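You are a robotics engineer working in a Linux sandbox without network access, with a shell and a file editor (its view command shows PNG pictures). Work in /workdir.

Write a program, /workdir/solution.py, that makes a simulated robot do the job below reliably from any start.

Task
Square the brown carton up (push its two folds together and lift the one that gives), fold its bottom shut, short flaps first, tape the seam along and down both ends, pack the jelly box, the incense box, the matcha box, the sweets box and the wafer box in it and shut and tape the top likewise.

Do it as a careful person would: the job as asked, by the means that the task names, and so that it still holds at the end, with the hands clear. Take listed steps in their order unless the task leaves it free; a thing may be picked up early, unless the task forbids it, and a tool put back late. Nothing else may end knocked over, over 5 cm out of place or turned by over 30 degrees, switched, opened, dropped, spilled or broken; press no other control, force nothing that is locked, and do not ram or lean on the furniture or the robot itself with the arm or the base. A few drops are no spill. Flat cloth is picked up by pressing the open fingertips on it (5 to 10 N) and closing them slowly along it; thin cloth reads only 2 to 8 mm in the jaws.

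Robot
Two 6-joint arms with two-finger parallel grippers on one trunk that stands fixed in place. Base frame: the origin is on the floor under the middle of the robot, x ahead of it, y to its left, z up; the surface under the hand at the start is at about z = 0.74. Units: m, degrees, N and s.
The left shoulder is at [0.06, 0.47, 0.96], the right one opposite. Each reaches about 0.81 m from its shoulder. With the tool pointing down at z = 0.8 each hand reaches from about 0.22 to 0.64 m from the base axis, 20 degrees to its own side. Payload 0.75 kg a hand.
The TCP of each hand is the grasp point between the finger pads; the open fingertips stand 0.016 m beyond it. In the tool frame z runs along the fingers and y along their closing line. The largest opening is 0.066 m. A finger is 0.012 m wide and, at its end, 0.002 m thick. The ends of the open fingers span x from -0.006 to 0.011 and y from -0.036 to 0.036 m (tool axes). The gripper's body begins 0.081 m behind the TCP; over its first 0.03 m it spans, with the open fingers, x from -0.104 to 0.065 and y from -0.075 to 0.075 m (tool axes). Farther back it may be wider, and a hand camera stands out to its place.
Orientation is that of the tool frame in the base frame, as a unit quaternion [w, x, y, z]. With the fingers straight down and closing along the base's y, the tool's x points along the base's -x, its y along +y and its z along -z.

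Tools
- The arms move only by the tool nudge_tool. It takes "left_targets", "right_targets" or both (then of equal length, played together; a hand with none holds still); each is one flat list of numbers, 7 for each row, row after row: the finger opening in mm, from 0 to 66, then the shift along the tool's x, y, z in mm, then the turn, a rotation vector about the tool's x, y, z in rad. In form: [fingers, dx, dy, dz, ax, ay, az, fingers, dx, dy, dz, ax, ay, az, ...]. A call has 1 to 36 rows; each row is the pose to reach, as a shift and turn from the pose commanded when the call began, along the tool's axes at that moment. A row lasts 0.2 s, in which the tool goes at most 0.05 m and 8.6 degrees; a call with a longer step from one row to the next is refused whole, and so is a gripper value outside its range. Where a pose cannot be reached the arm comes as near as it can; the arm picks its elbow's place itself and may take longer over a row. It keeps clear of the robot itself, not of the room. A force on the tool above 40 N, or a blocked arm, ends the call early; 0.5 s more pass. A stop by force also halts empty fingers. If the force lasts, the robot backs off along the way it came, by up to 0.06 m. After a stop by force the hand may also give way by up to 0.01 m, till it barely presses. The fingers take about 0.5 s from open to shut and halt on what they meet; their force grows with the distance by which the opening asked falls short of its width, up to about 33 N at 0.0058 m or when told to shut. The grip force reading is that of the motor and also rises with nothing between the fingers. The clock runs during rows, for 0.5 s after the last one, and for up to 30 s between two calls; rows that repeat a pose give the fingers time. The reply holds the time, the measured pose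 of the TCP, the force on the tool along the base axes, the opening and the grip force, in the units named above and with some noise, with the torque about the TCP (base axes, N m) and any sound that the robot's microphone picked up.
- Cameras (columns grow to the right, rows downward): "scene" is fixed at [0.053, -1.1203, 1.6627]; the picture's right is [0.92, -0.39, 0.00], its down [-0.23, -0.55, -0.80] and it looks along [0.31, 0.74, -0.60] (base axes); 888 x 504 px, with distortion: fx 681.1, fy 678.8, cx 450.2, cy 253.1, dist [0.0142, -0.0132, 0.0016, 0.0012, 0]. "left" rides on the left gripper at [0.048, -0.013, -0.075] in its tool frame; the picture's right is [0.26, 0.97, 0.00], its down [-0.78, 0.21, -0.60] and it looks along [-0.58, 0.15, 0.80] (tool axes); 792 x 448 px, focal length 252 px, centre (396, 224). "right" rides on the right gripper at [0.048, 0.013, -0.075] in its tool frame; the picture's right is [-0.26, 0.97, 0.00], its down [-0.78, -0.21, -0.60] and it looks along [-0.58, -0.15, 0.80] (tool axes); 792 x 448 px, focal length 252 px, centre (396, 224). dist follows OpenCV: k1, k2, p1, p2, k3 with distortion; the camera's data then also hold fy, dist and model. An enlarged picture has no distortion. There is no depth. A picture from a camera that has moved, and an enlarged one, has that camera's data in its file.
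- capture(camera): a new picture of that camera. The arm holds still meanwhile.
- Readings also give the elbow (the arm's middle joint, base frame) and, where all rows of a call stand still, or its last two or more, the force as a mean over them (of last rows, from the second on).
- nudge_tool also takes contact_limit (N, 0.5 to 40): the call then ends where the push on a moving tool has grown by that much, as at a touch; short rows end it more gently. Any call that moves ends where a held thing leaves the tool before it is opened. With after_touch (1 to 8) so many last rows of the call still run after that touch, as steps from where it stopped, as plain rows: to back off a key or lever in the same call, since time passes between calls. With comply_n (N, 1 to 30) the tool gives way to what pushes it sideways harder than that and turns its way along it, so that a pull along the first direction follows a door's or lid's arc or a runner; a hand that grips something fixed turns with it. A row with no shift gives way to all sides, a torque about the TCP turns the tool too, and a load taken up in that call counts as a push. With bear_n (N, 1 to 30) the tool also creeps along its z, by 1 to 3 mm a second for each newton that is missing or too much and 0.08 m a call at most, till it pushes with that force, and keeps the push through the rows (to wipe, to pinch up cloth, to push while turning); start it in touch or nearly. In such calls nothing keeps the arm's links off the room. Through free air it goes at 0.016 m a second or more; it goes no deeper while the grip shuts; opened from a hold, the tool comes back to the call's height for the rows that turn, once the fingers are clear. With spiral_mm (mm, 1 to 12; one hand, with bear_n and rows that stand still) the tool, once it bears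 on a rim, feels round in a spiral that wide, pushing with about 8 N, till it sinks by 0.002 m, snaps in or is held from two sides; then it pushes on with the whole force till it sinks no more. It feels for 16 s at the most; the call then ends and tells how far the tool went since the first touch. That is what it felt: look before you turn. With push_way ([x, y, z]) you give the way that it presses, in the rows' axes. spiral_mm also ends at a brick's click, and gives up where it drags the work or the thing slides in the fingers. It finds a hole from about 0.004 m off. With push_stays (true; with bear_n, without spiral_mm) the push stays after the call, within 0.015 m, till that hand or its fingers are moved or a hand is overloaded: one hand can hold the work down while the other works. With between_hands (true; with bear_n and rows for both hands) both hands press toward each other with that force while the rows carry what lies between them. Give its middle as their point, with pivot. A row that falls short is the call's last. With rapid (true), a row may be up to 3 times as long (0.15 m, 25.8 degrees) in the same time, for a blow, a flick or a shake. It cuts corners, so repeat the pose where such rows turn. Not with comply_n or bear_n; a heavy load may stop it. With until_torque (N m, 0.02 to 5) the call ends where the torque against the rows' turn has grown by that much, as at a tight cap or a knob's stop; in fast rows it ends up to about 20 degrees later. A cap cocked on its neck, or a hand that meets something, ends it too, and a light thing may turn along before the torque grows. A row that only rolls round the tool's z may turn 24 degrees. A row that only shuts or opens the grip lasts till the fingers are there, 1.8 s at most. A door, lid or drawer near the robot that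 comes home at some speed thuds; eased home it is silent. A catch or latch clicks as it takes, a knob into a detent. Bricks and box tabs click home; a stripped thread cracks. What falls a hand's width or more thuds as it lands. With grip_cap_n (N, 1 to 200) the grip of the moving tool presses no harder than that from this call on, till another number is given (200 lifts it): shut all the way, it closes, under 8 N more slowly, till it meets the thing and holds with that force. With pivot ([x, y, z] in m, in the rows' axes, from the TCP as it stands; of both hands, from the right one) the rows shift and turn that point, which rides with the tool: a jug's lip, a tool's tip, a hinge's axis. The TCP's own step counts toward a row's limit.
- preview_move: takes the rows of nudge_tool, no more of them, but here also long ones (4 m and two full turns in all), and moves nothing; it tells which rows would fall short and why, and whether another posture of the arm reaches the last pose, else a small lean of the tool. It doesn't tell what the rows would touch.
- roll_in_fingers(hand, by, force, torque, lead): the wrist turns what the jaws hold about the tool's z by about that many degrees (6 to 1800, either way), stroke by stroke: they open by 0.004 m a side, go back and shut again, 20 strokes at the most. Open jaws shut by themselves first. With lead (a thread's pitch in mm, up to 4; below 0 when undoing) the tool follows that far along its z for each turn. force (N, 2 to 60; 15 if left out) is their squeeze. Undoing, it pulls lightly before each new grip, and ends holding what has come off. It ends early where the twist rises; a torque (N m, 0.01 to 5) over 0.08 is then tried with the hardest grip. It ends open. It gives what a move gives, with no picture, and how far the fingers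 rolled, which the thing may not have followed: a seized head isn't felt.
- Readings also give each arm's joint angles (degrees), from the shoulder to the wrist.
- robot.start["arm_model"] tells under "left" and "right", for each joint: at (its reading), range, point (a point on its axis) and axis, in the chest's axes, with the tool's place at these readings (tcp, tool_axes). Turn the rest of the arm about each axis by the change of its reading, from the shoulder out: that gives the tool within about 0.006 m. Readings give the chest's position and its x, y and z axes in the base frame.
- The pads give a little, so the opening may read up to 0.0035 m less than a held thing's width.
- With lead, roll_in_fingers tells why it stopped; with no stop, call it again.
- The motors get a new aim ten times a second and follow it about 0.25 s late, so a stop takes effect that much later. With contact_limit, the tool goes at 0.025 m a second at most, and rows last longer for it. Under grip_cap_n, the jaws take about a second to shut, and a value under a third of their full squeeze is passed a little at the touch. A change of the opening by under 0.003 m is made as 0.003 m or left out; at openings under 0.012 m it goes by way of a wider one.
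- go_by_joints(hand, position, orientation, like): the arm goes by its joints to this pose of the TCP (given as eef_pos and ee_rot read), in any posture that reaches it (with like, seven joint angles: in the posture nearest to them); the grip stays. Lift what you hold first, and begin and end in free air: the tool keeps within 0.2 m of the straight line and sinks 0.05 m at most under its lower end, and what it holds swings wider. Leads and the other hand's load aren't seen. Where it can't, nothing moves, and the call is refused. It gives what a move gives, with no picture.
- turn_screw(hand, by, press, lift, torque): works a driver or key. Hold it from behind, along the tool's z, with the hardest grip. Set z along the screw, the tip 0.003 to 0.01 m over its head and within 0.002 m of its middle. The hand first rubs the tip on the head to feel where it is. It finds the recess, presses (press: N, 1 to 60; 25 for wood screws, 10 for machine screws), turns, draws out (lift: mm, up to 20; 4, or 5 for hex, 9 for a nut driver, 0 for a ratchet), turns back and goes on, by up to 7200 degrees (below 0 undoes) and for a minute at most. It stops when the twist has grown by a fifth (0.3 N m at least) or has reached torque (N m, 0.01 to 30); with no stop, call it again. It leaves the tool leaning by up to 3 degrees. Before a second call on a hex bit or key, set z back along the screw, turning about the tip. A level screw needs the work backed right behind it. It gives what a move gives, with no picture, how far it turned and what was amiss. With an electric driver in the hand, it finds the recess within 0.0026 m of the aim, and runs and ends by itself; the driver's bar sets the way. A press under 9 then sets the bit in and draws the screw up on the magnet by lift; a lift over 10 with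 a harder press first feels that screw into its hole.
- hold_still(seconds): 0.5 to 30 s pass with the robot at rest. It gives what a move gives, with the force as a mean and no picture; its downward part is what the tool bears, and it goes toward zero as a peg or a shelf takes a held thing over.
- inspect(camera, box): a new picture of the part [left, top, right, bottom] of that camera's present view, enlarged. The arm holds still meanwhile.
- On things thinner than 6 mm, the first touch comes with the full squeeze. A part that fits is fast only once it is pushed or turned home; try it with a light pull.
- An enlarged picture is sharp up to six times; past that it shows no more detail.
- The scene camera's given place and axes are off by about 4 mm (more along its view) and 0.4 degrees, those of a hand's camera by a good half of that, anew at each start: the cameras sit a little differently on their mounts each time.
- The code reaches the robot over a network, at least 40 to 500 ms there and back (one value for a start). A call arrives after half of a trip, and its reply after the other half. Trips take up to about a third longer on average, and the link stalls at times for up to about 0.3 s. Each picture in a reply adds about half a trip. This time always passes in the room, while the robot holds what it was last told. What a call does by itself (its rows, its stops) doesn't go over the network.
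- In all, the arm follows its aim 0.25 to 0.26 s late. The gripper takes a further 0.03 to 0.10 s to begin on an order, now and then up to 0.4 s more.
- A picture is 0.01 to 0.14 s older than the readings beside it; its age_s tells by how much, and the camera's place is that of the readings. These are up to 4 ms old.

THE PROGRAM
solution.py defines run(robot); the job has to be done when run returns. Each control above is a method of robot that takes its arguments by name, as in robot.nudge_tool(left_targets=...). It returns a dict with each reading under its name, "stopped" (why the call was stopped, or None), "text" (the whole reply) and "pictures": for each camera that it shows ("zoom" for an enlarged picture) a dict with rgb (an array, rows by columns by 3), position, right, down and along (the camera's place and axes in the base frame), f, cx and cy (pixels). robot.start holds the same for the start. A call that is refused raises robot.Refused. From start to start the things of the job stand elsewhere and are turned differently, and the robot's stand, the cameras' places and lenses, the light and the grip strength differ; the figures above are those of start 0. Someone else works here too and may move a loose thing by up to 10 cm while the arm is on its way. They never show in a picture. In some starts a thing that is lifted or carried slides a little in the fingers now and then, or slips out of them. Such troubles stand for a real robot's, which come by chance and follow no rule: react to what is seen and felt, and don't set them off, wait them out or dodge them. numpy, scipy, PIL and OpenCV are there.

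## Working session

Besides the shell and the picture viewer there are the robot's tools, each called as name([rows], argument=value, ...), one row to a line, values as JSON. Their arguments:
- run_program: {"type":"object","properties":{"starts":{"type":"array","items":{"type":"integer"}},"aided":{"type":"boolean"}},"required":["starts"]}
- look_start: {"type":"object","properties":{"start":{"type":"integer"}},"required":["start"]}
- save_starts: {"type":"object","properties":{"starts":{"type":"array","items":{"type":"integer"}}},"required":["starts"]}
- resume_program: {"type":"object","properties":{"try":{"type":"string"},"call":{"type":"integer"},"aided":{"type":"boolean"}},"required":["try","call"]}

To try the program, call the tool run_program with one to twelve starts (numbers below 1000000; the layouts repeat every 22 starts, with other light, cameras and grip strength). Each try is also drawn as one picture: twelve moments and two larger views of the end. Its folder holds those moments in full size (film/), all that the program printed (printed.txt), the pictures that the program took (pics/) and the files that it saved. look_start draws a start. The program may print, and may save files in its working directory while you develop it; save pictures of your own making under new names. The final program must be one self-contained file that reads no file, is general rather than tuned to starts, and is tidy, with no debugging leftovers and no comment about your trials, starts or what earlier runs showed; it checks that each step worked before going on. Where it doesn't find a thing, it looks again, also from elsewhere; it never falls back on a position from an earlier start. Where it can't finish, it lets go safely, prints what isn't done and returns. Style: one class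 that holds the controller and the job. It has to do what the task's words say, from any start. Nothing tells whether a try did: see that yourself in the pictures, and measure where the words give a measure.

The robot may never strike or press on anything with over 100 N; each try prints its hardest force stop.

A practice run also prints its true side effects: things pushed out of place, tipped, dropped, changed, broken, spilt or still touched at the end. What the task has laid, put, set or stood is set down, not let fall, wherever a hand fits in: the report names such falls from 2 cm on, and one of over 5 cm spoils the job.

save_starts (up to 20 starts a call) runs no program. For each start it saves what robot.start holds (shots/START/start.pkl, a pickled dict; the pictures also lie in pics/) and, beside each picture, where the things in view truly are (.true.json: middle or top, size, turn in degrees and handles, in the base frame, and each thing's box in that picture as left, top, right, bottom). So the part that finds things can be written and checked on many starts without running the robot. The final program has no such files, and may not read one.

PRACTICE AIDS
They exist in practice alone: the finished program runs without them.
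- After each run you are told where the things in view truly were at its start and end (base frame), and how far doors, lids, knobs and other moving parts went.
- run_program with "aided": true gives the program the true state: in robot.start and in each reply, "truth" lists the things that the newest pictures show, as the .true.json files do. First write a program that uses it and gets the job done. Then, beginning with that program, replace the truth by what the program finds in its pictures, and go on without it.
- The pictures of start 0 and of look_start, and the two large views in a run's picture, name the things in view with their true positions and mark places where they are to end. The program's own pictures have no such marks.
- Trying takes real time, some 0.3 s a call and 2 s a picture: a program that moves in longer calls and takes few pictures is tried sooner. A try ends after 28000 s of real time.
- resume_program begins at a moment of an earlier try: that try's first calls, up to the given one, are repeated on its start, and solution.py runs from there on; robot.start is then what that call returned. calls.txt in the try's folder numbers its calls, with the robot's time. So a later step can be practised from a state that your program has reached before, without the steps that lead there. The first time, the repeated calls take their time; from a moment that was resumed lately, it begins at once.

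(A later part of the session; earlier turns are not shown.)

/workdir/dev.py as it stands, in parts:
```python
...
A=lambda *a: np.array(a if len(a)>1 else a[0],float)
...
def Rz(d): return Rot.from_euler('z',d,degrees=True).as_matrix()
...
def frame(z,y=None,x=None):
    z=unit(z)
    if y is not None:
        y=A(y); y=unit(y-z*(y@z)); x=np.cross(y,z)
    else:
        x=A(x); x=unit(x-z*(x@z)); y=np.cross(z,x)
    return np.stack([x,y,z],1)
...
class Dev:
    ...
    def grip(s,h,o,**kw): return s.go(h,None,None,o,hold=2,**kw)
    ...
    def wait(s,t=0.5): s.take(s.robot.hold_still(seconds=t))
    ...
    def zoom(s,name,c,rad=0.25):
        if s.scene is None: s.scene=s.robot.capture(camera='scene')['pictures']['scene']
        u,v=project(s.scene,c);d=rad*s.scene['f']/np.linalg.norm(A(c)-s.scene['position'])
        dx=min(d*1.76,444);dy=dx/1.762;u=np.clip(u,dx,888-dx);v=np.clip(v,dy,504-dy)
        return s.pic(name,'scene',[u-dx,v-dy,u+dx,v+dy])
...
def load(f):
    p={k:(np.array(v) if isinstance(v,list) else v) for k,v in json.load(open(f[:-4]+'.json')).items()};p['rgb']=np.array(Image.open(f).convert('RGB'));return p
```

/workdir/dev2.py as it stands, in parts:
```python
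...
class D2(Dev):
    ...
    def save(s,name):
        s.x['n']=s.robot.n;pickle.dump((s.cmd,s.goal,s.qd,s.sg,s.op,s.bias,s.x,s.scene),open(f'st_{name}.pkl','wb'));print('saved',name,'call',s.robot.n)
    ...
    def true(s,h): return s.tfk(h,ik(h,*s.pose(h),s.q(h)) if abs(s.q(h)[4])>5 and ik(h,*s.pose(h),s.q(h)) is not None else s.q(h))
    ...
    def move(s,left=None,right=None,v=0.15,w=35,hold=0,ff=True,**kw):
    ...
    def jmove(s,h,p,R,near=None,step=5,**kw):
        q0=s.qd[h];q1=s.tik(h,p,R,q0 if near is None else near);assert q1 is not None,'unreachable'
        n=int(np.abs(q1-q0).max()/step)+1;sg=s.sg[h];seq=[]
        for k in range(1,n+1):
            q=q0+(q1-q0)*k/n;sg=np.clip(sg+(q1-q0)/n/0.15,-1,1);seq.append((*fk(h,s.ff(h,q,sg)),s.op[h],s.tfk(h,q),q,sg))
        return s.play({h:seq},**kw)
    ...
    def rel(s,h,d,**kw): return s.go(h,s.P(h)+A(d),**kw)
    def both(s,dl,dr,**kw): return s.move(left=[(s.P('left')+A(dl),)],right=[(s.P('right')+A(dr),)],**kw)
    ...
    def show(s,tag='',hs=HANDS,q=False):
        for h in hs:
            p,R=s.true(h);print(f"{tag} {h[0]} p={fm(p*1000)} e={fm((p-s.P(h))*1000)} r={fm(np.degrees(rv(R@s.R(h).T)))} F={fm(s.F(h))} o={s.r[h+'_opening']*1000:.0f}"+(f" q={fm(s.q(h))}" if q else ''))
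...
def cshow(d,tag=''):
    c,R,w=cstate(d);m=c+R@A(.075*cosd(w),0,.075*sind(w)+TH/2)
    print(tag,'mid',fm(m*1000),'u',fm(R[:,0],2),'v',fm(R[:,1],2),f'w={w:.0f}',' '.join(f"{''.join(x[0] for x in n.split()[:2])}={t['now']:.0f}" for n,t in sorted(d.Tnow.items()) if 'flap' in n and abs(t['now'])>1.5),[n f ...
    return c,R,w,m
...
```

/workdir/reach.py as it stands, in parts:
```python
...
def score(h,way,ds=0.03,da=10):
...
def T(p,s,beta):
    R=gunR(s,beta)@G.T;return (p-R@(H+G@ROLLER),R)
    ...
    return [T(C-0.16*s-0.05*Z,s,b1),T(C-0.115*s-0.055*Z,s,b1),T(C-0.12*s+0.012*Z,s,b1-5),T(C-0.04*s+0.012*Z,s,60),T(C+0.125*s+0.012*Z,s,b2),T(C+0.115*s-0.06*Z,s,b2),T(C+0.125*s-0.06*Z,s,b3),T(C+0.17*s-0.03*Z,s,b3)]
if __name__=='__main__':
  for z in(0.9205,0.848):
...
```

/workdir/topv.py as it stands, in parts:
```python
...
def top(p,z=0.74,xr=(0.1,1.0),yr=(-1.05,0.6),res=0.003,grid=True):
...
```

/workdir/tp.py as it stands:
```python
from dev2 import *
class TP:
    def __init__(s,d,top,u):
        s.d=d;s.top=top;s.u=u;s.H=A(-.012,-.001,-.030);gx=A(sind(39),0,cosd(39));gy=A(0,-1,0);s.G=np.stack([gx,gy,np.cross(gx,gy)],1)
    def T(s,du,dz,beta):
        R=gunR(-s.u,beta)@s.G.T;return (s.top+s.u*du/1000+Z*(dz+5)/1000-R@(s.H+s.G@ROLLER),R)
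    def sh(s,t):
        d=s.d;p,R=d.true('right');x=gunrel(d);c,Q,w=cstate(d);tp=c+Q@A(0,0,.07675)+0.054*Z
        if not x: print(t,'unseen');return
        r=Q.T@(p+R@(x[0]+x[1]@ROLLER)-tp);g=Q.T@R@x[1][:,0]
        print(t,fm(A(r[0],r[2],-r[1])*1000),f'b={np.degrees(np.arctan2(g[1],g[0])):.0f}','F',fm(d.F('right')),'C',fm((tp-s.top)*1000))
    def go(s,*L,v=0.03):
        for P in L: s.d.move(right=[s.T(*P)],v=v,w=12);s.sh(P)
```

```bash
cd /workdir
for r in 025 029 042 043 049 050 054; do echo "#### $r"; cat runs/${r}_*/solution.py; done; ls runs/054_start8 runs/054_start8/*/ | head -60
```

```text
#### 025
import sys;sys.path.insert(0,'/workdir')
from dev2 import *
def run(robot):
    d=D2(robot,state='021:pinned')
    c,R,w,m=cshow(d);u=R[:,0]
    d.rel('left',0.1*Z-0.05*u)
    b0=d.P('right')-0.15*(u*cosd(w)+Z*sind(w))
    arc=lambda th,k=0:(b0+0.15*(u*cosd(th)+Z*sind(th))+k*u,)
    for th,k in((100,0),(115,0),(130,0.003),(145,0.01),(155,0.015),(165,0.02)):
        d.move(right=[arc(th,k)],v=0.05);d.show(th,['right']);cshow(d)
    d.zoom('flat',c,0.2);d.save('flat')
    d.move(right=[arc(t,0.02) for t in(150,135,120)]+[(arc(110,0.02)[0]+0.05*Z,)],v=0.08);cshow(d,'free');d.rel('right',0.1*u+0.05*Z);cshow(d);d.zoom('free',c,0.2);d.save('free')
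#### 029
import sys;sys.path.insert(0,'/workdir')
from dev2 import *
def run(robot):
    d=D2(robot,state='025:free');d.wait()
    c,R,w,m=cshow(d);u,v,n=R.T
    d.jump('left',A(0.35,0.35,1.0),DOWN)
    g=m+n*0.0768-v*0.0505
    G=frame(v-0.05*n,y=-n)
    d.op['right']=40
    d.jmove('right',g-0.1*v+0.1*Z,G,near=A(83,47,90,-86,90,46));d.sync('right',d.qd['right']);d.show('pre',q=True)
    d.move(right=[(g-0.1*v,G),(g,G)],v=0.08);d.show('in',['right']);d.pic('in','right')
    d.grip('right',0);d.show('grip',['right']);cshow(d);d.zoom('grip',m,0.25);d.save('grip')
    Gc=R.T@G;gc=R.T@(g-m)
    H=lambda m,R:(m+R@gc,R@Gc)
    R1=Rz(-90);m1=A(0.42,-0.12,0.905)
    d.move(right=[H(m+0.03*Z,R)],v=0.08);d.show('up',['right']);cshow(d)
    d.move(right=[H(m1,R1)]+[H(m1,Ry(k)@R1) for k in(15,30,45,60,75,90)],v=0.1,w=30);d.show('rolled',['right'],q=True);cshow(d);d.zoom('rolled',m,0.25)
    R2=Ry(90)@R1;m2=A(0.40,-0.12,0.8665)
    d.move(right=[H(m2,R2)],v=0.05);d.show('down',['right']);cshow(d);d.save('down')
    d.grip('right',30);d.rel('right',0.11*Z);cshow(d);d.zoom('stand',m2,0.25);d.save('stand')
#### 042
import sys;sys.path.insert(0,'/workdir')
from dev2 import *
def run(robot):
    d=D2(robot,state='031:stand');d.wait()
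    c,R,w,m=cshow(d);u,v,n=R.T;top=m+0.0465*Z
    def tip(s,r,a,t):
        o=s*u;hinge=m+o*0.11+0.0465*Z;e=Z*cosd(a)-o*sind(a);nn=o*cosd(a)+Z*sind(a)
        G=frame(-Z*cosd(t)-o*sind(t),x=o);return hinge+e*r+nn*0.009-G[:,2]*0.014,G
    T=lambda s,a:tip(s,.05 if a<=90 else .05-(a-90)*0.00015,a,45 if a<=90 else 45-(a-90)*0.16)
    mv=lambda L,**k:d.move(left=[T(-1,a) for a in L],right=[T(1,a) for a in L],**k)
    mv((0,30,60,90,115,138),v=0.07);d.wait(5);cshow(d,'bent');d.show();mv((115,90,60,30),v=0.1);c,R,w,m=cshow(d,' rest');u,v,n=R.T;top=m+0.0465*Z
    d.both(-0.06*u+0.05*Z,0.03*u+0.03*Z)
    G=frame(-Z,x=-n);cen=top+n*0.035
    W=lambda z,o:(cen+Z*(z/1000+0.016),G,o)
    def tip(s,a,du,r=.058,t=32,azd=-60):
        o=s*n;hinge=m+o*0.075+0.0505*Z+u*du;e=Z*cosd(a)-o*sind(a);nn=o*cosd(a)+Z*sind(a);az=Rz(azd)@o
        G=frame(-Z*cosd(t)-az*sind(t),x=az);return hinge+e*r+nn*0.008-G[:,2]*0.014,G,0
    L=lambda a:tip(-1,a,-0.06)
    d.jmove('left',L(-20)[0]+0.04*Z,L(0)[1],near=margin('left',[L(-20),L(90)])[1]);d.go('left',*L(-20))
    p=W(50,48)[0];d.jmove('right',p+u*0.14+0.01*Z,G,near=margin('right',[W(50,0),W(0,0)])[1]);d.go('right',p,G,50)
    z=11;d.move(right=[W(z,50)],v=0.05);d.save('in');o=66;d.grip('right',o)
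    for k in range(14):
        now=d.r['right_opening']*1000;tz=(d.true('right')[0]-top)[2]*1000-16
        E=np.arange(-20,21,.5);e=E[np.argmin(np.abs(220-152*cosd(E)-now-0.77*(3.5+76*sind(E)-tz)))]
        cshow(d,f'z={z} tz={tz:.0f} o={o} now={now:.1f} e={e}')
        if e<=-3: break
        while o-now>4: o-=3
        z-=5 if e>8 else 3;d.move(right=[W(z,o)],v=0.03)
    d.save('wedge')
    for a in(30,65,105):
        d.move(left=[L(a)],v=0.05);cshow(d,a);d.show()
    d.zoom('fold',top,0.2);d.save('fold')
#### 043
import sys;sys.path.insert(0,'/workdir')
from dev2 import *
def run(robot):
    d=D2(robot,state='042:fold');d.wait()
    c,R,w,m=cshow(d);u,v,n=R.T;top=m+0.0465*Z
    def tip(s,a,du,r=.058,t=32,azd=-60):
        o=s*n;hinge=m+o*0.075+0.0505*Z+u*du;e=Z*cosd(a)-o*sind(a);nn=o*cosd(a)+Z*sind(a);az=Rz(azd)@o
        G=frame(-Z*cosd(t)-az*sind(t),x=az);return hinge+e*r+nn*0.008-G[:,2]*0.014,G,0
    d.grip('right',30);d.rel('right',0.06*Z+0.005*n);cshow(d,'out');d.go('right',d.P('right')+0.19*u+0.02*Z,None,0);d.show()
    F=lambda a:tip(1,a,0.03)
    d.jmove('right',F(-25)[0]+0.14*u+0.01*n,F(0)[1],near=margin('right',[F(-25),F(90)])[1]);d.go('right',*F(-25));cshow(d)
    for a in(30,65,105):
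        d.move(right=[F(a)],v=0.05);cshow(d,a);d.show()
    d.wait(5);d.zoom('both',top,0.2);d.save('both')
    d.both(0.06*Z-0.02*n,0.06*Z+0.02*n,v=0.05);cshow(d,'rest');d.wait(10);cshow(d,'rest');d.save('rest');d.zoom('rest',top,0.2)
#### 049
import sys;sys.path.insert(0,'/workdir')
from dev2 import *
def run(robot):
    d=D2(robot,state='043:rest');d.wait()
    c,R,w,m=cshow(d);u,v,n=R.T;yaw=np.degrees(np.arctan2(u[1],u[0]))
    d.both(-0.13*u+0.01*Z,0.17*u+0.01*Z)
    def S(s,m,yaw,press):
        u=Rz(yaw)[:,0];t=50 if s>0 else 70;G=frame(-Z*cosd(t)-s*u*sind(t),x=s*u);return m+s*u*(0.1135-press+0.003)-G[:,2]*0.016+0.0*Z,G,66
    m1=A(0.38,-0.15,m[2]);y1=-38;K=np.linspace(0,1,8)
    way={h:[S(s,m,yaw,-0.03)]+[S(s,m+(m1-m)*k,yaw+(y1-yaw)*k,0.008) for k in K]+[S(s,m1,y1,-0.03)] for h,s in(('left',-1),('right',1))}
    for h in way:
        mg,q=margin(h,way[h]);print(mg,q);d.op[h]=66;d.jmove(h,way[h][0][0]+0.05*Z,way[h][0][1],near=q)
    d.move(left=way['left'][:2],right=way['right'][:2],v=0.04);d.move(left=way['left'][2:],right=way['right'][2:],v=0.06,w=15)
    c,R,w,m=cshow(d);u,v,n=R.T;top=m+0.054*Z;d.both(0.14*Z,0.04*Z+A(-0.02,-0.1,0));d.save('turned')
    G=frame(-Z*cosd(35)+u*sind(35),x=-u);tp=lambda z:top-0.05*u+z*Z-G[:,2]*0.014
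    d.jmove("left",tp(0.07),G,near=margin("left",[(tp(0.06),G),(tp(0),G)])[1]);d.go('left',tp(-0.012),v=0.05);cshow(d)
    d.jmove('right',A(0.42,-0.5,0.98),DOWN,near=A(0,0,90,0,80,0))
    H,Gg=A(0.3962,-0.5576,0.769),Rz(5);Rr=Gg@frame([cosd(44),0,-sind(44)],[0,-1,0]);p=H+Gg@A(0.035,0,-0.004)
    d.jump('right',p+0.13*Z,Rr);d.move(right=[(p+0.04*Z,),(p,)],hold=1,v=0.1,grip_cap_n=200);d.grip('right',0);d.wait(1)
    d.rel('right',0.08*Z,v=0.06);d.rel('right',0.14*Z);d.pic('up','right');d.wait(1);gshow(d,'up')
    H,G,th,a=gunrel(d);G=G@Rz(-a);s=-u
    def T(p,beta):
        R=gunR(s,beta)@G.T;return (p-R@(H+G@ROLLER),R)
    p0=top+u*(0.1135+0.012)-0.06*Z
    way=[T(p0+0.05*u,85),T(p0,85),T(p0+0.075*Z,80),T(p0+0.075*Z-0.25*u,40)];mg,q=margin('right',way);print(mg,q)
    d.jmove('right',*T(p0+0.05*u+0.08*Z,75),near=q,step=4);d.move(right=[T(p0+0.02*u,85)]);d.pic('near');d.wait();gshow(d,'near');cshow(d);d.save('near')
#### 050
import sys;sys.path.insert(0,'/workdir')
from dev2 import *
def run(robot):
    d=D2(robot,state='049:near');d.wait()
    c,R,w,m=cshow(d);u,v,n=R.T;top=m+0.054*Z
    H,G,th,a=gunrel(d);G=G@Rz(-a);s=-u
    def T(du,dz,beta):
        R=gunR(s,beta)@G.T;return (top+u*du/1000+Z*(dz+5)/1000-R@(H+G@ROLLER),R)
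    def sh(t):
        p,R=d.true('right');x=gunrel(d);c,Q,w=cstate(d);tp=c+Q@A(0,0,.07675)+0.054*Z
        r=Q.T@(p+R@(x[0]+x[1]@ROLLER)-tp) if x else np.zeros(3)
        print(t,fm(A(r[0],r[2],-r[1])*1000),f'a={x[3]:.1f}' if x else '','F',fm(d.F('right')),'C',fm((tp-top)*1000))
    def go(*L):
        for P in L: d.move(right=[T(*P)],v=0.03,w=12);sh(P)
    go((125,-55,85),(95,-55,85));d.zoom('press',top+0.11*u,0.1);go((95,-45,85),(97,-30,85),(100,-10,85),(108,6,85),(90,4,80),(30,4,72))
    d.zoom('first',top+0.06*u,0.12);d.save('first')
    az=A(0,1,0);GL=frame(-Z*cosd(40)-az*sind(40),x=az);pl=top+0.056*n-0.04*u-GL[:,2]*0.014
    d.rel('left',0.04*Z);cshow(d,'free');d.move(left=[(pl+0.03*Z,GL,0),(pl-0.012*Z,)],v=0.08);cshow(d);d.show('',['left'])
    go((-40,4,58),(-105,4,42));d.save('end');go((-116,0,40),(-105,-20,40),(-98,-35,40),(-98,-60,40));d.zoom('wall2',top-0.06*u,0.15);d.pic('wall2','right');d.save('wall2');cshow(d)
#### 054
import sys;sys.path.insert(0,'/workdir')
from tp import *
def run(robot):
    d=D2(robot,state='050:end');d.wait()
    c,R,w,m=cshow(d);u,v,n=R.T;top=m+0.054*Z;t=TP(d,top,u);go=t.go
    go((-105,-4,18),(-118,-8,18),(-126,-8,18),(-124,-4,18),(-120,0,18),(-116,2,18),(-112,4,18),(-108,5,18),(-104,5,18),(-102,0,18),(-102,-10,18),(-102,-20,18),(-102,-40,18));d.save('mid')
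    go((-102,-40,36),(-102,-40,44),(-102,-40,48),(-102,-40,52),(-102,-40,56));d.zoom('cut',top-0.09*u,0.12)
    go((-150,-50,45),(-185,-40,40));d.zoom('off',top-0.09*u,0.12)
runs/054_start8:
calls.txt
film
film.png
p00_cut.png
p01_off.png
pics
printed.txt
solution.py
st_mid.pkl

runs/054_start8/film/:
00_316s.png
01_316s.png
02_333s.png
03_333s.png
04_333s.png
05_333s.png
06_351s.png
07_351s.png
08_351s.png
09_351s.png
10_354s.png
11_354s.png

runs/054_start8/pics/:
212_zoom.json
212_zoom.png
216_zoom.json
216_zoom.png
```

View /workdir/start0/pics/000_scene.png

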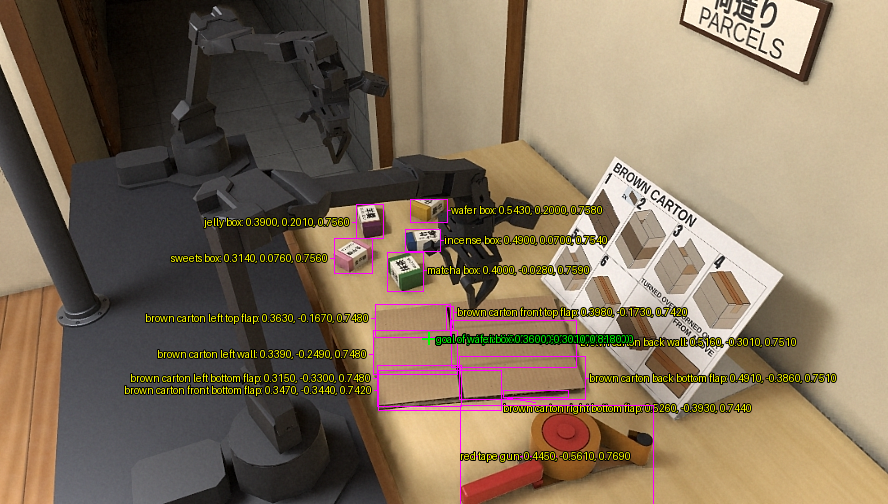

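```bash
cd /workdir; cat runs/054_start8/printed.txt | tail -30; ls runs | tail -5; cat runs/054_start8/calls.txt | tail -5; cat vw
```

```text
   ! heard: rip, rip
 mid 405,-123,866 u 0.75,-0.66,-0.00 v -0.00,0.00,-1.00 w=90 bb=90 fb=90 lb=90 rb=90 
   ! heard: rip
(-105, -4, 18) -97,0,11 b=15 F 4,-20,-1 C -0,0,0
(-118, -8, 18) -111,-1,11 b=15 F 2,-21,-1 C -0,0,0
(-126, -8, 18) -125,1,-5 b=18 F 4,-24,-5 C -0,0,0
(-124, -4, 18) -124,-2,-8 b=18 F -3,23,-5 C -0,0,0
   ! heard: rip
(-120, 0, 18) -124,-1,-11 b=18 F -6,29,-6 C 0,0,-0
(-116, 2, 18) -124,-3,-12 b=20 F -7,29,-5 C 0,0,-0
(-112, 4, 18) -124,-3,-13 b=21 F -8,29,-6 C 0,-0,-0
(-108, 5, 18) -125,-4,-15 b=22 F -8,29,-5 C 1,-0,-0
(-104, 5, 18) -125,-4,-17 b=23 F -9,28,-5 C 2,0,-0
(-102, 0, 18) -124,-2,-18 b=23 F -10,27,-4 C 3,0,-0
   ! heard: rip
(-102, -10, 18) -126,-1,-25 b=24 F -7,9,2 C 4,0,-0
(-102, -20, 18) -124,1,-32 b=23 F -7,4,3 C 4,1,-0
   ! heard: rip
(-102, -40, 18) -124,1,-52 b=23 F -6,-2,0 C 5,0,-0
saved mid call 156
(-102, -40, 36) -125,-0,-60 b=41 F -5,23,-4 C 5,0,-0
   ! heard: snap
(-102, -40, 44) -126,-1,-59 b=49 F -2,23,-3 C 5,0,-0
(-102, -40, 48) -129,-0,-58 b=54 F -1,22,-2 C 5,0,-0
(-102, -40, 52) -131,-0,-57 b=58 F -0,21,-2 C 5,0,-0
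(-102, -40, 56) -131,1,-53 b=61 F -2,21,-0 C 5,0,-0
(-150, -50, 45) -169,2,-61 b=51 F 1,-19,-9 C 5,0,-0
(-185, -40, 40) -201,1,-52 b=45 F 3,-25,-9 C 5,0,-0
050_start8
051_start8
052_start8
053_start8
054_start8
161 347.0 s nudge_tool
162 347.2 s inspect
163 351.3 s nudge_tool
164 353.8 s nudge_tool
165 354.0 s inspect
#!/usr/bin/env python3
# vw [cols] [w] [pattern]: montage of the last run's saved pictures -> v/a.png
import sys,glob,os
from mont import mont
r=os.environ.get('R')
r=glob.glob(f'/workdir/runs/{r}_*')[0] if r else sorted(glob.glob('/workdir/runs/*'),key=lambda x:int(os.path.basename(x).split('_')[0]))[-1]
pats=sys.argv[3:] or ['p[0-9]*.png']
f=[x for p in pats for x in sorted(glob.glob(r+'/'+p))]
if not f: f=[r+'/film.png']
mont(f,'/workdir/v/a.png',int(sys.argv[1]),int(sys.argv[2]));print(r,len(f))
```

View /workdir/runs/054_start8/film.png

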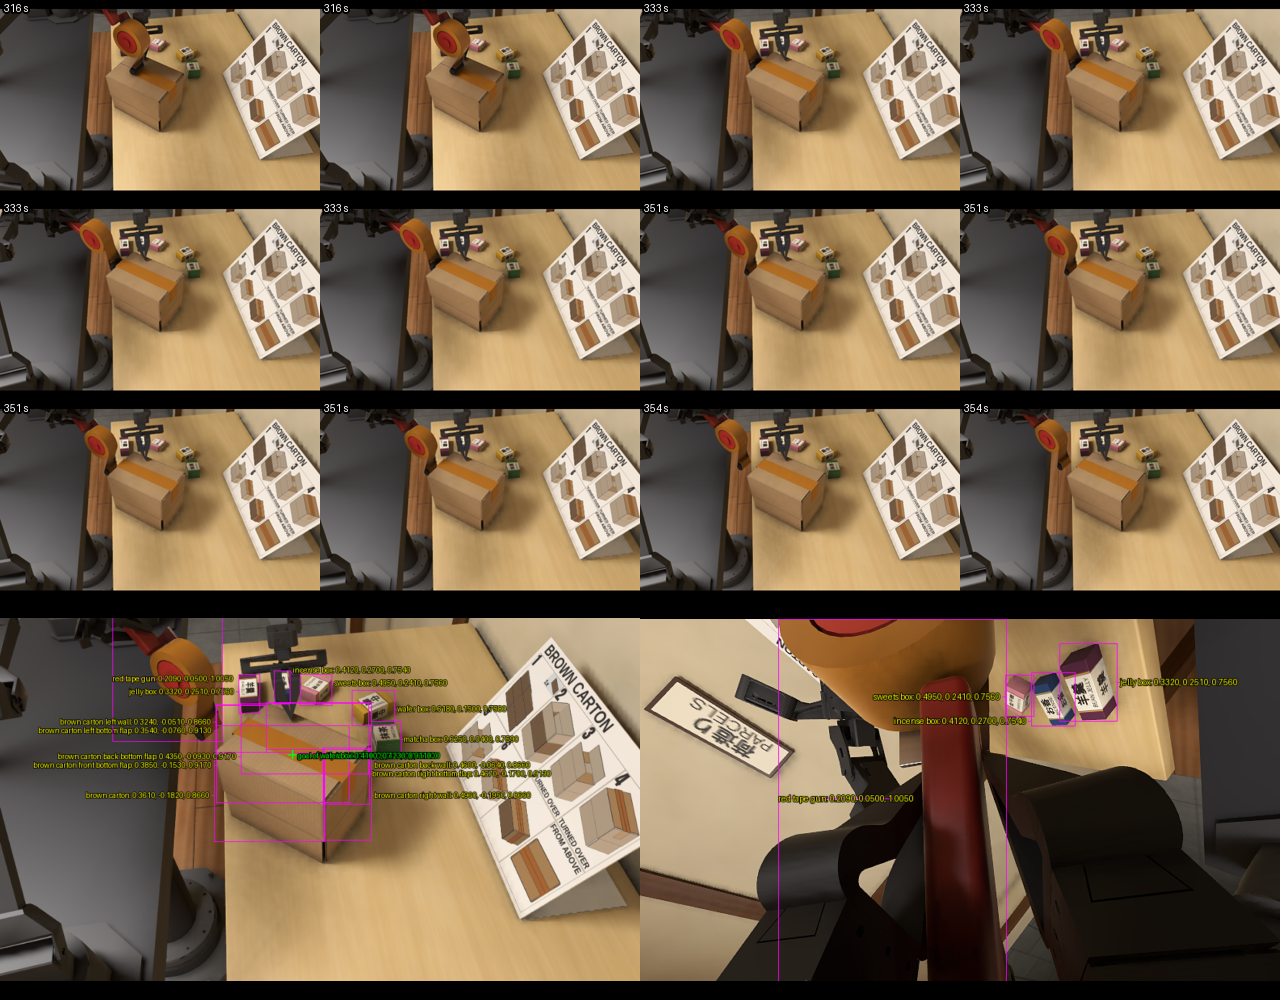

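```bash
cd /workdir; cat > t.py <<'E'
from reach import *
def tapeway(C,s):
    P=[(160,-50,85),(105,-60,85),(112,6,85),(30,4,72),(-40,4,58),(-105,4,42),(-105,-4,18),(-126,-8,18),(-115,-60,18),(-115,-60,50),(-170,-50,45)]
    return [T(C-s*a/1000+Z*b/1000,s,c) for a,b,c in P]
for z in(0.9205,0.848):
    print('z',z)
    for az in(105,120,135,150,180,210,240,255,270,285,300):
        s=Rz(az)[:,0];print(az,end=': ')
        for x in(.30,.34,.38,.42):
            print(' '.join(f"{score('right',tapeway(A(x,y,z),s))[0]:3.0f}" for y in(0,-.05,-.1,-.15,-.2,-.25,-.3)),end=' | ')
        print()
E
time python3 t.py
```

```text
z 0.9205
105: -90 -90 -90 -90 -90 -50   5 | -90 -90 -90 -90 -90 -50   8 | -90 -90 -90 -90 -90 -50   5 | -90 -90 -90 -90 -90 -50   2 | 
120: -90 -90 -90 -50 -50  11  14 | -90 -90 -90 -50 -50  15  18 | -90 -90 -90 -50 -50  19  22 | -90 -90 -50 -50 -50  20  26 | 
135: -90 -50 -50   7  19  20  21 | -50 -50 -50  12  23  25  26 | -50 -50 -50  16  28  29  30 | -50 -50 -50  18  29  33  35 | 
150: -50   6  24  28  28  27  24 | -50  12  27  32  32  31  30 | -50  18  29  37  37  36  28 | -50  14  24  32  39  41  27 | 
180:   3  17  30  27  26   1 -24 | -99   3  15  25  26   1 -24 | -99 -99 -99   8  16   1 -24 | -99 -99 -99 -99 -99   1 -50 | 
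210: -99 -99 -99 -50 -50 -50 -50 | -99 -99 -99 -99 -50 -50 -32 | -99 -99 -99 -99 -99 -99 -22 | -99 -99 -99 -99 -99 -99 -99 | 
240: -99 -99 -99 -99 -99 -21 -24 | -99 -99 -99 -99 -99 -99 -21 | -99 -99 -99 -99 -99 -99 -99 | -99 -99 -99 -99 -99 -99 -99 | 
255: -99 -99 -99 -99 -99 -22 -25 | -99 -99 -99 -99 -99 -99 -25 | -99 -99 -99 -99 -99 -99 -99 | -99 -99 -99 -99 -99 -99 -99 | 
270: -99 -99 -99 -99 -99 -27 -32 | -99 -99 -99 -99 -99 -99 -35 | -99 -99 -99 -99 -99 -99 -99 | -99 -99 -99 -99 -99 -99 -99 | 
285: -99 -99 -99 -99 -99 -38 -43 | -99 -99 -99 -99 -99 -90 -50 | -99 -99 -99 -99 -99 -99 -90 | -99 -99 -99 -99 -99 -99 -99 | 
300: -99 -99 -99 -99 -90 -50 -50 | -99 -99 -99 -99 -99 -50 -50 | -99 -99 -99 -99 -99 -90 -50 | -99 -99 -99 -99 -99 -99 -90 | 
z 0.848
105: -90 -90 -90 -90 -90 -50   8 | -90 -90 -90 -90 -90 -50   7 | -90 -90 -90 -90 -90 -50   6 | -90 -90 -90 -90 -90 -50   3 | 
120: -90 -90 -90 -90 -50  12  18 | -90 -90 -90 -50 -50  13  22 | -90 -90 -90 -50 -50  13  22 | -90 -90 -50 -50 -50  13  22 | 
135: -90 -50 -50   7  17  23  23 | -50 -50 -50   9  19  23  23 | -50 -50 -50  11  21  23  23 | -50 -50 -50  12  21  23  23 | 
150: -50   5  16  23  23  23  23 | -50   9  19  23  23  23  23 | -50  12  21  23  23  23  17 |  -2  13  22  23  23  23  12 | 
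180:  18  23  23  11  -2  -9 -24 |   3  17  14   1  -9  -9 -24 | -99   2  11  -9  -9  -9 -24 | -99 -99 -99  -9  -9  -9 -50 | 
210: -99 -99 -50 -50 -50 -50 -50 | -99 -99 -99 -50 -50 -50 -16 | -99 -99 -99 -99 -99  -9  -9 | -99 -99 -99 -99 -99 -99 -99 | 
240: -99 -99 -99 -99  -9  -7 -10 | -99 -99 -99 -99 -99  -5  -8 | -99 -99 -99 -99 -99 -99 -11 | -99 -99 -99 -99 -99 -99 -99 | 
255: -99 -99 -99 -99  -8  -9 -12 | -99 -99 -99 -99 -99 -13 -14 | -99 -99 -99 -99 -99 -99 -18 | -99 -99 -99 -99 -99 -99 -99 | 
270: -99 -99 -99 -99 -16 -17 -22 | -99 -99 -99 -99 -99 -21 -26 | -99 -99 -99 -99 -99 -99 -30 | -99 -99 -99 -99 -99 -99 -99 | 
285: -99 -99 -99 -99 -25 -29 -34 | -99 -99 -99 -99 -99 -35 -41 | -99 -99 -99 -99 -99 -44 -50 | -99 -99 -99 -99 -99 -99 -50 | 
300: -99 -99 -99 -99 -42 -46 -50 | -99 -99 -99 -99 -50 -50 -50 | -99 -99 -99 -99 -99 -50 -50 | -99 -99 -99 -99 -99 -90 -50 | 
real	0m1.942s
user	0m1.947s
sys	0m0.085s
```

```bash
cd /workdir; cat topv.py; ls shots/0 shots/0/pics; python3 - <<'E'
import json,glob
t=json.load(open(glob.glob('/workdir/shots/0/pics/*scene.true.json')[0]))
print(t.keys())
for x in t['things']: print(x)
E
```

```text
import pickle,numpy as np,cv2
def project(p,X):
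    d=np.asarray(X,float)-p['position']
    x=d@p['right'];y=d@p['down'];z=np.maximum(d@p['along'],1e-6)
    x=x/z;y=y/z
    if 'dist' in p:
        k1,k2,p1,p2,k3=p['dist'];r2=np.minimum(x*x+y*y,1.5)
        s=1+k1*r2+k2*r2**2+k3*r2**3
        x,y=x*s+2*p1*x*y+p2*(r2+2*x*x),y*s+p1*(r2+2*y*y)+2*p2*x*y
    return np.stack([p['f']*x+p['cx'],p.get('fy',p['f'])*y+p['cy']],-1)
def top(p,z=0.74,xr=(0.1,1.0),yr=(-1.05,0.6),res=0.003,grid=True):
    xs=np.arange(xr[1],xr[0],-res);ys=np.arange(yr[1],yr[0],-res)
    X,Y=np.meshgrid(xs,ys,indexing='ij')
    uv=project(p,np.stack([X,Y,np.full_like(X,z)],-1)).astype(np.float32)
    im=cv2.remap(p['rgb'],uv[...,0],uv[...,1],cv2.INTER_LINEAR)
    if grid:
        for x in np.arange(0,1.1,0.1):
            for y in np.arange(-1.1,0.7,0.1):
                cv2.circle(im,(int((yr[1]-y)/res),int((xr[1]-x)/res)),3 if abs(y)<1e-6 or abs(x-.5)<1e-6 else 1,(0,0,255),-1)
    return im
shots/0:
pics
start.pkl

shots/0/pics:
000_left.json
000_left.png
000_left.true.json
000_right.json
000_right.png
000_right.true.json
000_scene.json
000_scene.png
000_scene.true.json
dict_keys(['time_s', 'things'])
{'name': 'brown carton', 'centre': [0.373, -0.259, 0.742], 'size': [0.22, 0.101, 0.004], 'yaw': -17.0, 'tilt': 0, 'foot_top_z': [0.74, 0.743]}
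{'name': 'jelly box', 'centre': [0.39, 0.201, 0.756], 'size': [0.11, 0.042, 0.032], 'yaw': -97.0, 'tilt': 0, 'foot_top_z': [0.74, 0.772], 'box': [356, 204, 383, 238]}
{'name': 'brown carton inside', 'top': [0.36, -0.301, 0.818], 'size': [0.208, 0.138], 'yaw': -17.0}
{'name': 'incense box', 'centre': [0.49, 0.07, 0.754], 'size': [0.1, 0.038, 0.028], 'yaw': -10.0, 'tilt': 0, 'foot_top_z': [0.74, 0.768], 'box': [405, 229, 440, 251]}
{'name': 'matcha box', 'centre': [0.4, -0.028, 0.759], 'size': [0.075, 0.05, 0.038], 'yaw': 94.0, 'tilt': 0, 'foot_top_z': [0.74, 0.778], 'box': [387, 252, 423, 291]}
{'name': 'sweets box', 'centre': [0.314, 0.076, 0.756], 'size': [0.07, 0.048, 0.032], 'yaw': -152.0, 'tilt': 0, 'foot_top_z': [0.74, 0.772], 'box': [334, 238, 372, 273]}
{'name': 'wafer box', 'centre': [0.543, 0.2, 0.758], 'size': [0.085, 0.05, 0.036], 'yaw': -148.0, 'tilt': 0, 'foot_top_z': [0.74, 0.776], 'box': [410, 199, 447, 222]}
{'name': 'brown carton front bottom flap', 'centre': [0.347, -0.344, 0.742], 'handles': [[0.305, -0.362, 0.742]], 'moves': 'turns', 'axis': [-0.96, 0.28, 0.0], 'pivot': [0.358, -0.307, 0.742], 'now': 0.0, 'shut_open': [90.0, 0.0], 'box': [378, 370, 501, 410]}
{'name': 'brown carton left bottom flap', 'centre': [0.315, -0.33, 0.748], 'handles': [[0.329, -0.365, 0.749]], 'moves': 'turns', 'axis': [0.96, -0.28, 0.03], 'pivot': [0.326, -0.293, 0.748], 'now': 0.0, 'shut_open': [90.0, 0.0], 'box': [377, 365, 461, 406]}
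{'name': 'brown carton back bottom flap', 'centre': [0.491, -0.386, 0.751], 'handles': [[0.517, -0.425, 0.751]], 'moves': 'turns', 'axis': [0.96, -0.28, 0.0], 'pivot': [0.502, -0.35, 0.751], 'now': 0.0, 'shut_open': [90.0, 0.0], 'box': [459, 356, 585, 399]}
{'name': 'brown carton left wall', 'centre': [0.339, -0.249, 0.748], 'moves': 'turns', 'axis': [-0.28, -0.96, 0.0], 'pivot': [0.411, -0.27, 0.749], 'now': 2.0, 'shut_open': [90.0, 0.0], 'box': [373, 330, 457, 374]}
{'name': 'brown carton back wall', 'centre': [0.516, -0.301, 0.751], 'moves': 'turns', 'axis': [-0.28, -0.96, 0.0], 'pivot': [0.622, -0.333, 0.749], 'now': 178.0, 'shut_open': [90.0, 0.0], 'box': [451, 320, 576, 367]}
{'name': 'brown carton right bottom flap', 'centre': [0.526, -0.393, 0.744], 'handles': [[0.494, -0.414, 0.744]], 'moves': 'turns', 'axis': [-0.96, 0.28, -0.03], 'pivot': [0.537, -0.356, 0.744], 'now': -0.0, 'shut_open': [90.0, 0.0], 'box': [503, 390, 568, 397]}
{'name': 'red tape gun', 'centre': [0.445, -0.561, 0.769], 'size': [0.307, 0.125, 0.058], 'yaw': 0.0, 'tilt': 0, 'foot_top_z': [0.74, 0.798], 'handles': [[0.351, -0.579, 0.769]], 'box': [460, 405, 653, 508]}
{'name': 'brown carton left top flap', 'centre': [0.363, -0.167, 0.748], 'handles': [[0.372, -0.139, 0.748]], 'moves': 'turns', 'axis': [-0.96, 0.28, -0.03], 'pivot': [0.352, -0.204, 0.748], 'now': 0.0, 'shut_open': [90.0, 0.0], 'box': [375, 304, 450, 337]}
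{'name': 'brown carton front top flap', 'centre': [0.398, -0.173, 0.742], 'handles': [[0.406, -0.145, 0.742]], 'moves': 'turns', 'axis': [0.96, -0.28, 0.0], 'pivot': [0.387, -0.21, 0.742], 'now': 0.0, 'shut_open': [90.0, 0.0], 'box': [446, 306, 453, 330]}
```

```bash
cd /workdir; cat > lay.py <<'E'
from topv import *
from dev import load,Rz,A
import json
from PIL import Image
def things(k):
    T={}
    for c in('left','right','scene'):
        for t in json.load(open(f'shots/{k}/pics/000_{c}.true.json'))['things']: T[t['name']]=t
    return T
if __name__=='__main__':
  ims=[];xr=(0.1,0.9);yr=(-0.95,0.55);res=0.004
  for k in range(22):
    p=load(f'shots/{k}/pics/000_scene.png');im=top(p,0.74,xr,yr,res).copy();T=things(k)
    px=lambda P:(int((yr[1]-P[1])/res),int((xr[1]-P[0])/res))
    def rect(c,yaw,x0,x1,y0,y1,col): cv2.polylines(im,[np.array([px(A(c)+Rz(yaw)@A(a,b,0)) for a,b in((x0,y0),(x1,y0),(x1,y1),(x0,y1))])],True,col,1)
    for n,t in T.items():
        if n.endswith('box') or 'gun' in n or n=='leaflet': l,w=t['size'][:2];rect(t['centre'],t['yaw'],-l/2,l/2,-w/2,w/2,(255,0,0))
    if 'brown carton' in T: t=T['brown carton'];rect(t['centre'],t['yaw'],-.11,.26,-.1265,.1265,(0,0,255))
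    for s in(1,-1): cv2.circle(im,px((0.06,s*0.47)),int(0.58/res),(0,160,0),1)
    cv2.putText(im,str(k),(2,14),0,0.5,(255,255,255),2);ims.append(im)
  ims+=[ims[0]*0]*2
  Image.fromarray(np.vstack([np.hstack(ims[i:i+4]) for i in range(0,24,4)])).save('v/a.png')
E
python3 lay.py
```

```text
(no output)
```

View /workdir/v/a.png

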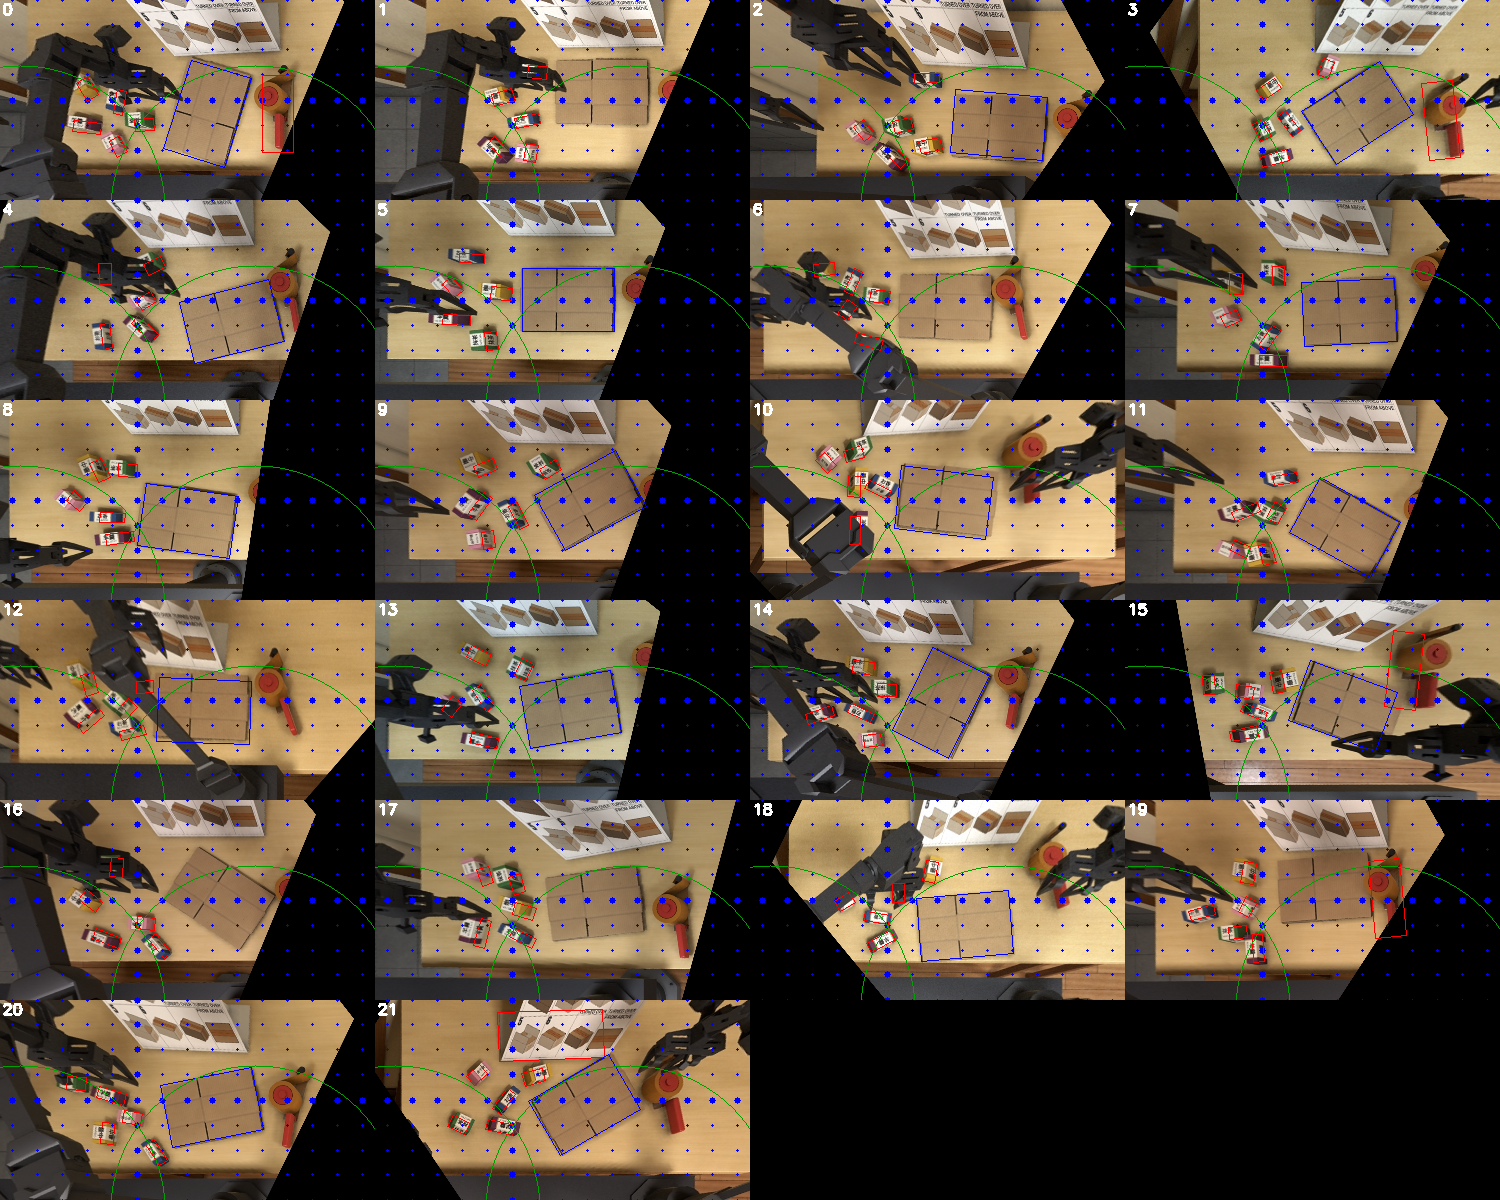

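```bash
cd /workdir
cat > solution.py <<'E'
import sys;sys.path.insert(0,'/workdir')
from tp import *
from reach import score
def run(robot):
    d=D2(robot,state='054:mid');d.wait()
    c,R,w,m=cshow(d);u,v,n=R.T;top=m+0.054*Z;t=TP(d,top-0.005*u,u)
    for P in((-102,-48,18),(-102,-48,36),(-102,-48,46),(-150,-50,45),(-150,40,45)): d.move(right=[t.T(*P)],v=0.03,w=12)
    d.rel('left',0.08*Z+A(0,0.05,0))
    H,Gg=A(0.3962,-0.5576,0.769),Rz(5);Rr=Gg@t.G.T@Rx(0);p=H-Rr@t.H
    d.move(right=[t.T(-100,120,45)]);d.jmove('right',p+0.15*Z,Rr,step=4);d.move(right=[(p+0.03*Z,),(p+0.002*Z,)],v=0.08);d.grip('right',50);d.rel('right',0.1*Z-0.05*Rr[:,2]);d.pic('gun','right');d.wait()
    print(d.Tnow.get('red tape gun'))
    G=frame(u*sind(50)-Z*cosd(50),x=-u);d.op['left']=66;d.jmove('left',m-0.19*u+0.04*Z,G);d.pic('wall2','left');d.wait();d.save('taped')
    c,R,w,m=cshow(d);u,v,n=R.T;yaw=np.degrees(np.arctan2(u[1],u[0]))
    def S(s,m,yaw,t,press,roll=0):
        u=Rz(yaw)[:,0];Q=Rax(u,roll);up=-Z if abs(roll)>179 else Z
        G=Q@frame(-up*cosd(t)-s*u*sind(t),x=s*u*cosd(t)*(up@Z)+Z*sind(t));return m+s*u*(0.1135-press+0.003*cosd(t))-G[:,2]*0.016-G[:,0]*0.003,G,66
    m=m-0.015*Z;m1=A(0.37,-0.01,m[2]);K=np.linspace(0,1,6);T0={-1:70,1:55}
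    for sg in(1,-1):
        way={h:[S(s,m,yaw,T0[s],-0.03)]+[S(s,m+(m1-m)*k+0.02*Z*(k>0),yaw+(-90-yaw)*k,T0[s],0.01) for k in K]+[S(s,m1+0.07*Z,-90,90,0.01,sg*r) for r in range(0,181,30)]+[S(s,A(0.37,-0.01,z),-90,60,0.01,sg*180) for z in(0.85,0.806)] for h,s in(('left',-1),('right',1))}
        sc={h:score(h,way[h]) for h in way};print(sg,sc)
        if min(x[0] for x in sc.values())>0: break
    for h in way: d.op[h]=66;d.jmove(h,way[h][0][0]+0.05*Z,way[h][0][1],near=sc[h][1])
    def mv(a,b,tag,**k): d.move(left=way['left'][a:b],right=way['right'][a:b],**k);cshow(d,tag);d.show()
    mv(0,2,'grip',v=0.04);mv(2,7,'Q',v=0.06,w=15);mv(7,8,'up',v=0.05,w=20);mv(8,11,'90',w=30);d.zoom('half',m1,0.25);mv(11,14,'180',w=30);mv(14,16,'down',v=0.05,w=20)
    d.both(A(0,0.03,0.02),A(0,-0.03,0.02),v=0.05);d.both(A(0,0.03,0.1),A(0,-0.03,0.1));cshow(d);d.zoom('flipped',m1,0.25);d.save('flipped')
E
```

```text
(no output)
```

resume_program(try="054_start8", call=156, aided=true)

```text
start 8: the program crashed; ended at 384 s after 20 calls; force stops 0; side effects: none; picture: runs/055_start8/film.png
truly, at the start (base frame, m): brown carton middle [0.426, -0.128, 0.742], turned -98.0 degrees; jelly box middle [0.347, 0.07, 0.756], turned -83.0 degrees; brown carton inside top [0.382, -0.122, 0.818], turned -98.0 degrees; incense box middle [0.429, 0.1, 0.754], turned -92.0 degrees; matcha box middle [0.618, 0.038, 0.759], turned 87.0 degrees; sweets box middle [0.495, 0.241, 0.756], turned -131.0 degrees; wafer box middle [0.618, 0.15, 0.758], turned 24.0 degrees; brown carton left bottom flap middle [0.347, -0.081, 0.748], turned to 0.0 degrees (shut 90.0, open 0.0); brown carton front bottom flap middle [0.338, -0.116, 0.742], turned to 0.0 degrees (shut 90.0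, open 0.0); brown carton left wall middle [0.431, -0.094, 0.748], turned to 2.0 degrees (shut 90.0, open 0.0); brown carton back bottom flap middle [0.316, -0.264, 0.751], turned to 0.0 degrees (shut 90.0, open 0.0); brown carton back wall middle [0.404, -0.277, 0.751], turned to 178.0 degrees (shut 90.0, open 0.0); brown carton right bottom flap middle [0.315, -0.299, 0.744], turned to -0.0 degrees (shut 90.0, open 0.0); brown carton left top flap middle [0.515, -0.106, 0.748], turned to 0.0 degrees (shut 90.0, open 0.0); brown carton front top flap middle [0.514, -0.141, 0.742], turned to 0.0 degrees (shut 90.0, open 0.0); brown carton right wall middle [0.399, -0.312, 0.744], turned to 2.0 degrees (shut 90.0, open 0.0)
truly, at the end (base frame, m): brown carton middle [0.359, -0.193, 0.866], turned -40.0 degrees; jelly box middle [0.332, 0.251, 0.756], turned -90.0 degrees; brown carton inside top [0.408, -0.134, 0.911], turned -40.0 degrees; incense box middle [0.412, 0.27, 0.754], turned -90.0 degrees; matcha box middle [0.625, 0.04, 0.759], turned 88.0 degrees; sweets box middle [0.495, 0.241, 0.756], turned -131.0 degrees; wafer box middle [0.618, 0.15, 0.758], turned 24.0 degrees; brown carton left wall middle [0.323, -0.062, 0.866], turned to 89.8 degrees (shut 90.0, open 0.0); brown carton left top flap middle [0.323, -0.062, 0.781], turned to 0.1 degrees (shut 90.0, open 0.0); red tape gun middle [0.482, -0.533, 0.769], turned 6.0 degrees; brown carton left bottom flap middle [0.352, -0.087, 0.913], turned to 90.0 degrees (shut 90.0, open 0.0); brown carton front bottom flap middle [0.383, -0.164, 0.917], turned to 90.1 degrees (shut 90.0, open 0.0); brown carton front top flap middle [0.361, -0.191, 0.778], turned to 4.3 degrees (shut 90.0, open 0.0); brown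 carton back bottom flap middle [0.433, -0.105, 0.917], turned to 90.3 degrees (shut 90.0, open 0.0); brown carton back wall middle [0.458, -0.075, 0.866], turned to 90.2 degrees (shut 90.0, open 0.0); brown carton back top flap middle [0.457, -0.076, 0.778], turned to 0.7 degrees (shut 90.0, open 0.0)
truly, parts that move: brown carton left bottom flap turns from 90 (shut) to 0 (open) degrees: 0 at the start, 0 to 90 on the way, 90 at the end; brown carton front bottom flap turns from 90 (shut) to 0 (open) degrees: 0 at the start, 0 to 90.2 on the way, 90.1 at the end; brown carton left wall turns from 90 (shut) to 0 (open) degrees: 2 at the start, 2 to 89.8 on the way, 89.8 at the end; brown carton back bottom flap turns from 90 (shut) to 0 (open) degrees: 0 at the start, 0 to 90.3 on the way, 90.3 at the end; brown carton back wall turns from 90 (shut) to 0 (open) degrees: 178 at the start, 90.2 to 178 on the way, 90.2 at the end; brown carton right bottom flap turns from 90 (shut) to 0 (open) degrees: -0 at the start, -0 to 90 on the way, 90 at the end; brown carton left top flap turns from 90 (shut) to 0 (open) degrees: 0 at the start, 0 to 0.1 on the way, 0.1 at the end; brown carton front top flap turns from 90 (shut) to 0 (open) degrees: 0 at the start, 0 to 4.3 on the way, 4.3 at the end
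   ! heard: rip
 mid 410,-123,866 u 0.77,-0.64,0.00 v 0.00,0.00,-1.00 w=90 bb=90 fb=90 lb=90 rb=90 
   ! heard: snap
   ! heard: rip, snap
{'name': 'red tape gun', 'centre': [0.482, -0.533, 0.769], 'size': [0.307, 0.125, 0.058], 'yaw': 6.0, 'tilt': 0, 'foot_top_z': [0.74, 0.798], 'handles': [[0.391, -0.559, 0.769]]}
saved taped call 174
 mid 408,-134,866 u 0.77,-0.64,0.00 v 0.00,0.00,-1.00 w=90 bb=90 fb=90 ft=4 lb=90 rb=90 
1 {'left': (-50, array([  77.8979,   35.1103,  110.917 , -126.2998,   45.729 ,  -28.6367]), 'jump'), 'right': (-99, None, None)}
-1 {'left': (-50, array([  77.8979,   35.1103,  110.917 , -126.2998,   45.729 ,  -28.6367]), 'jump'), 'right': (-99, None, None)}
   ! left hand out of reach, approached as far as the arm can: row 19 (row 19: the arm would meet the robot's body; short by 0.008 m and 5.0 degrees)
   ! left hand out of reach, approached as far as the arm can: row 1 (row 1: the arm can't take that pose from this posture; short by 0.009 m and 4.0 degrees)
Traceback (most recent call last):
  File "solution.py", line 22, in run
    for h in way: d.op[h]=66;d.jmove(h,way[h][0][0]+0.05*Z,way[h][0][1],near=sc[h][1])
                             ~~~~~~~^^^^^^^^^^^^^^^^^^^^^^^^^^^^^^^^^^^^^^^^^^^^^^^^^^
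  File "/workdir/dev2.py", line 64, in jmove
    q0=s.qd[h];q1=s.tik(h,p,R,q0 if near is None else near);assert q1 is not None,'unreachable'
                                                                   ^^^^^^^^^^^^^^
AssertionError: unreachable
```

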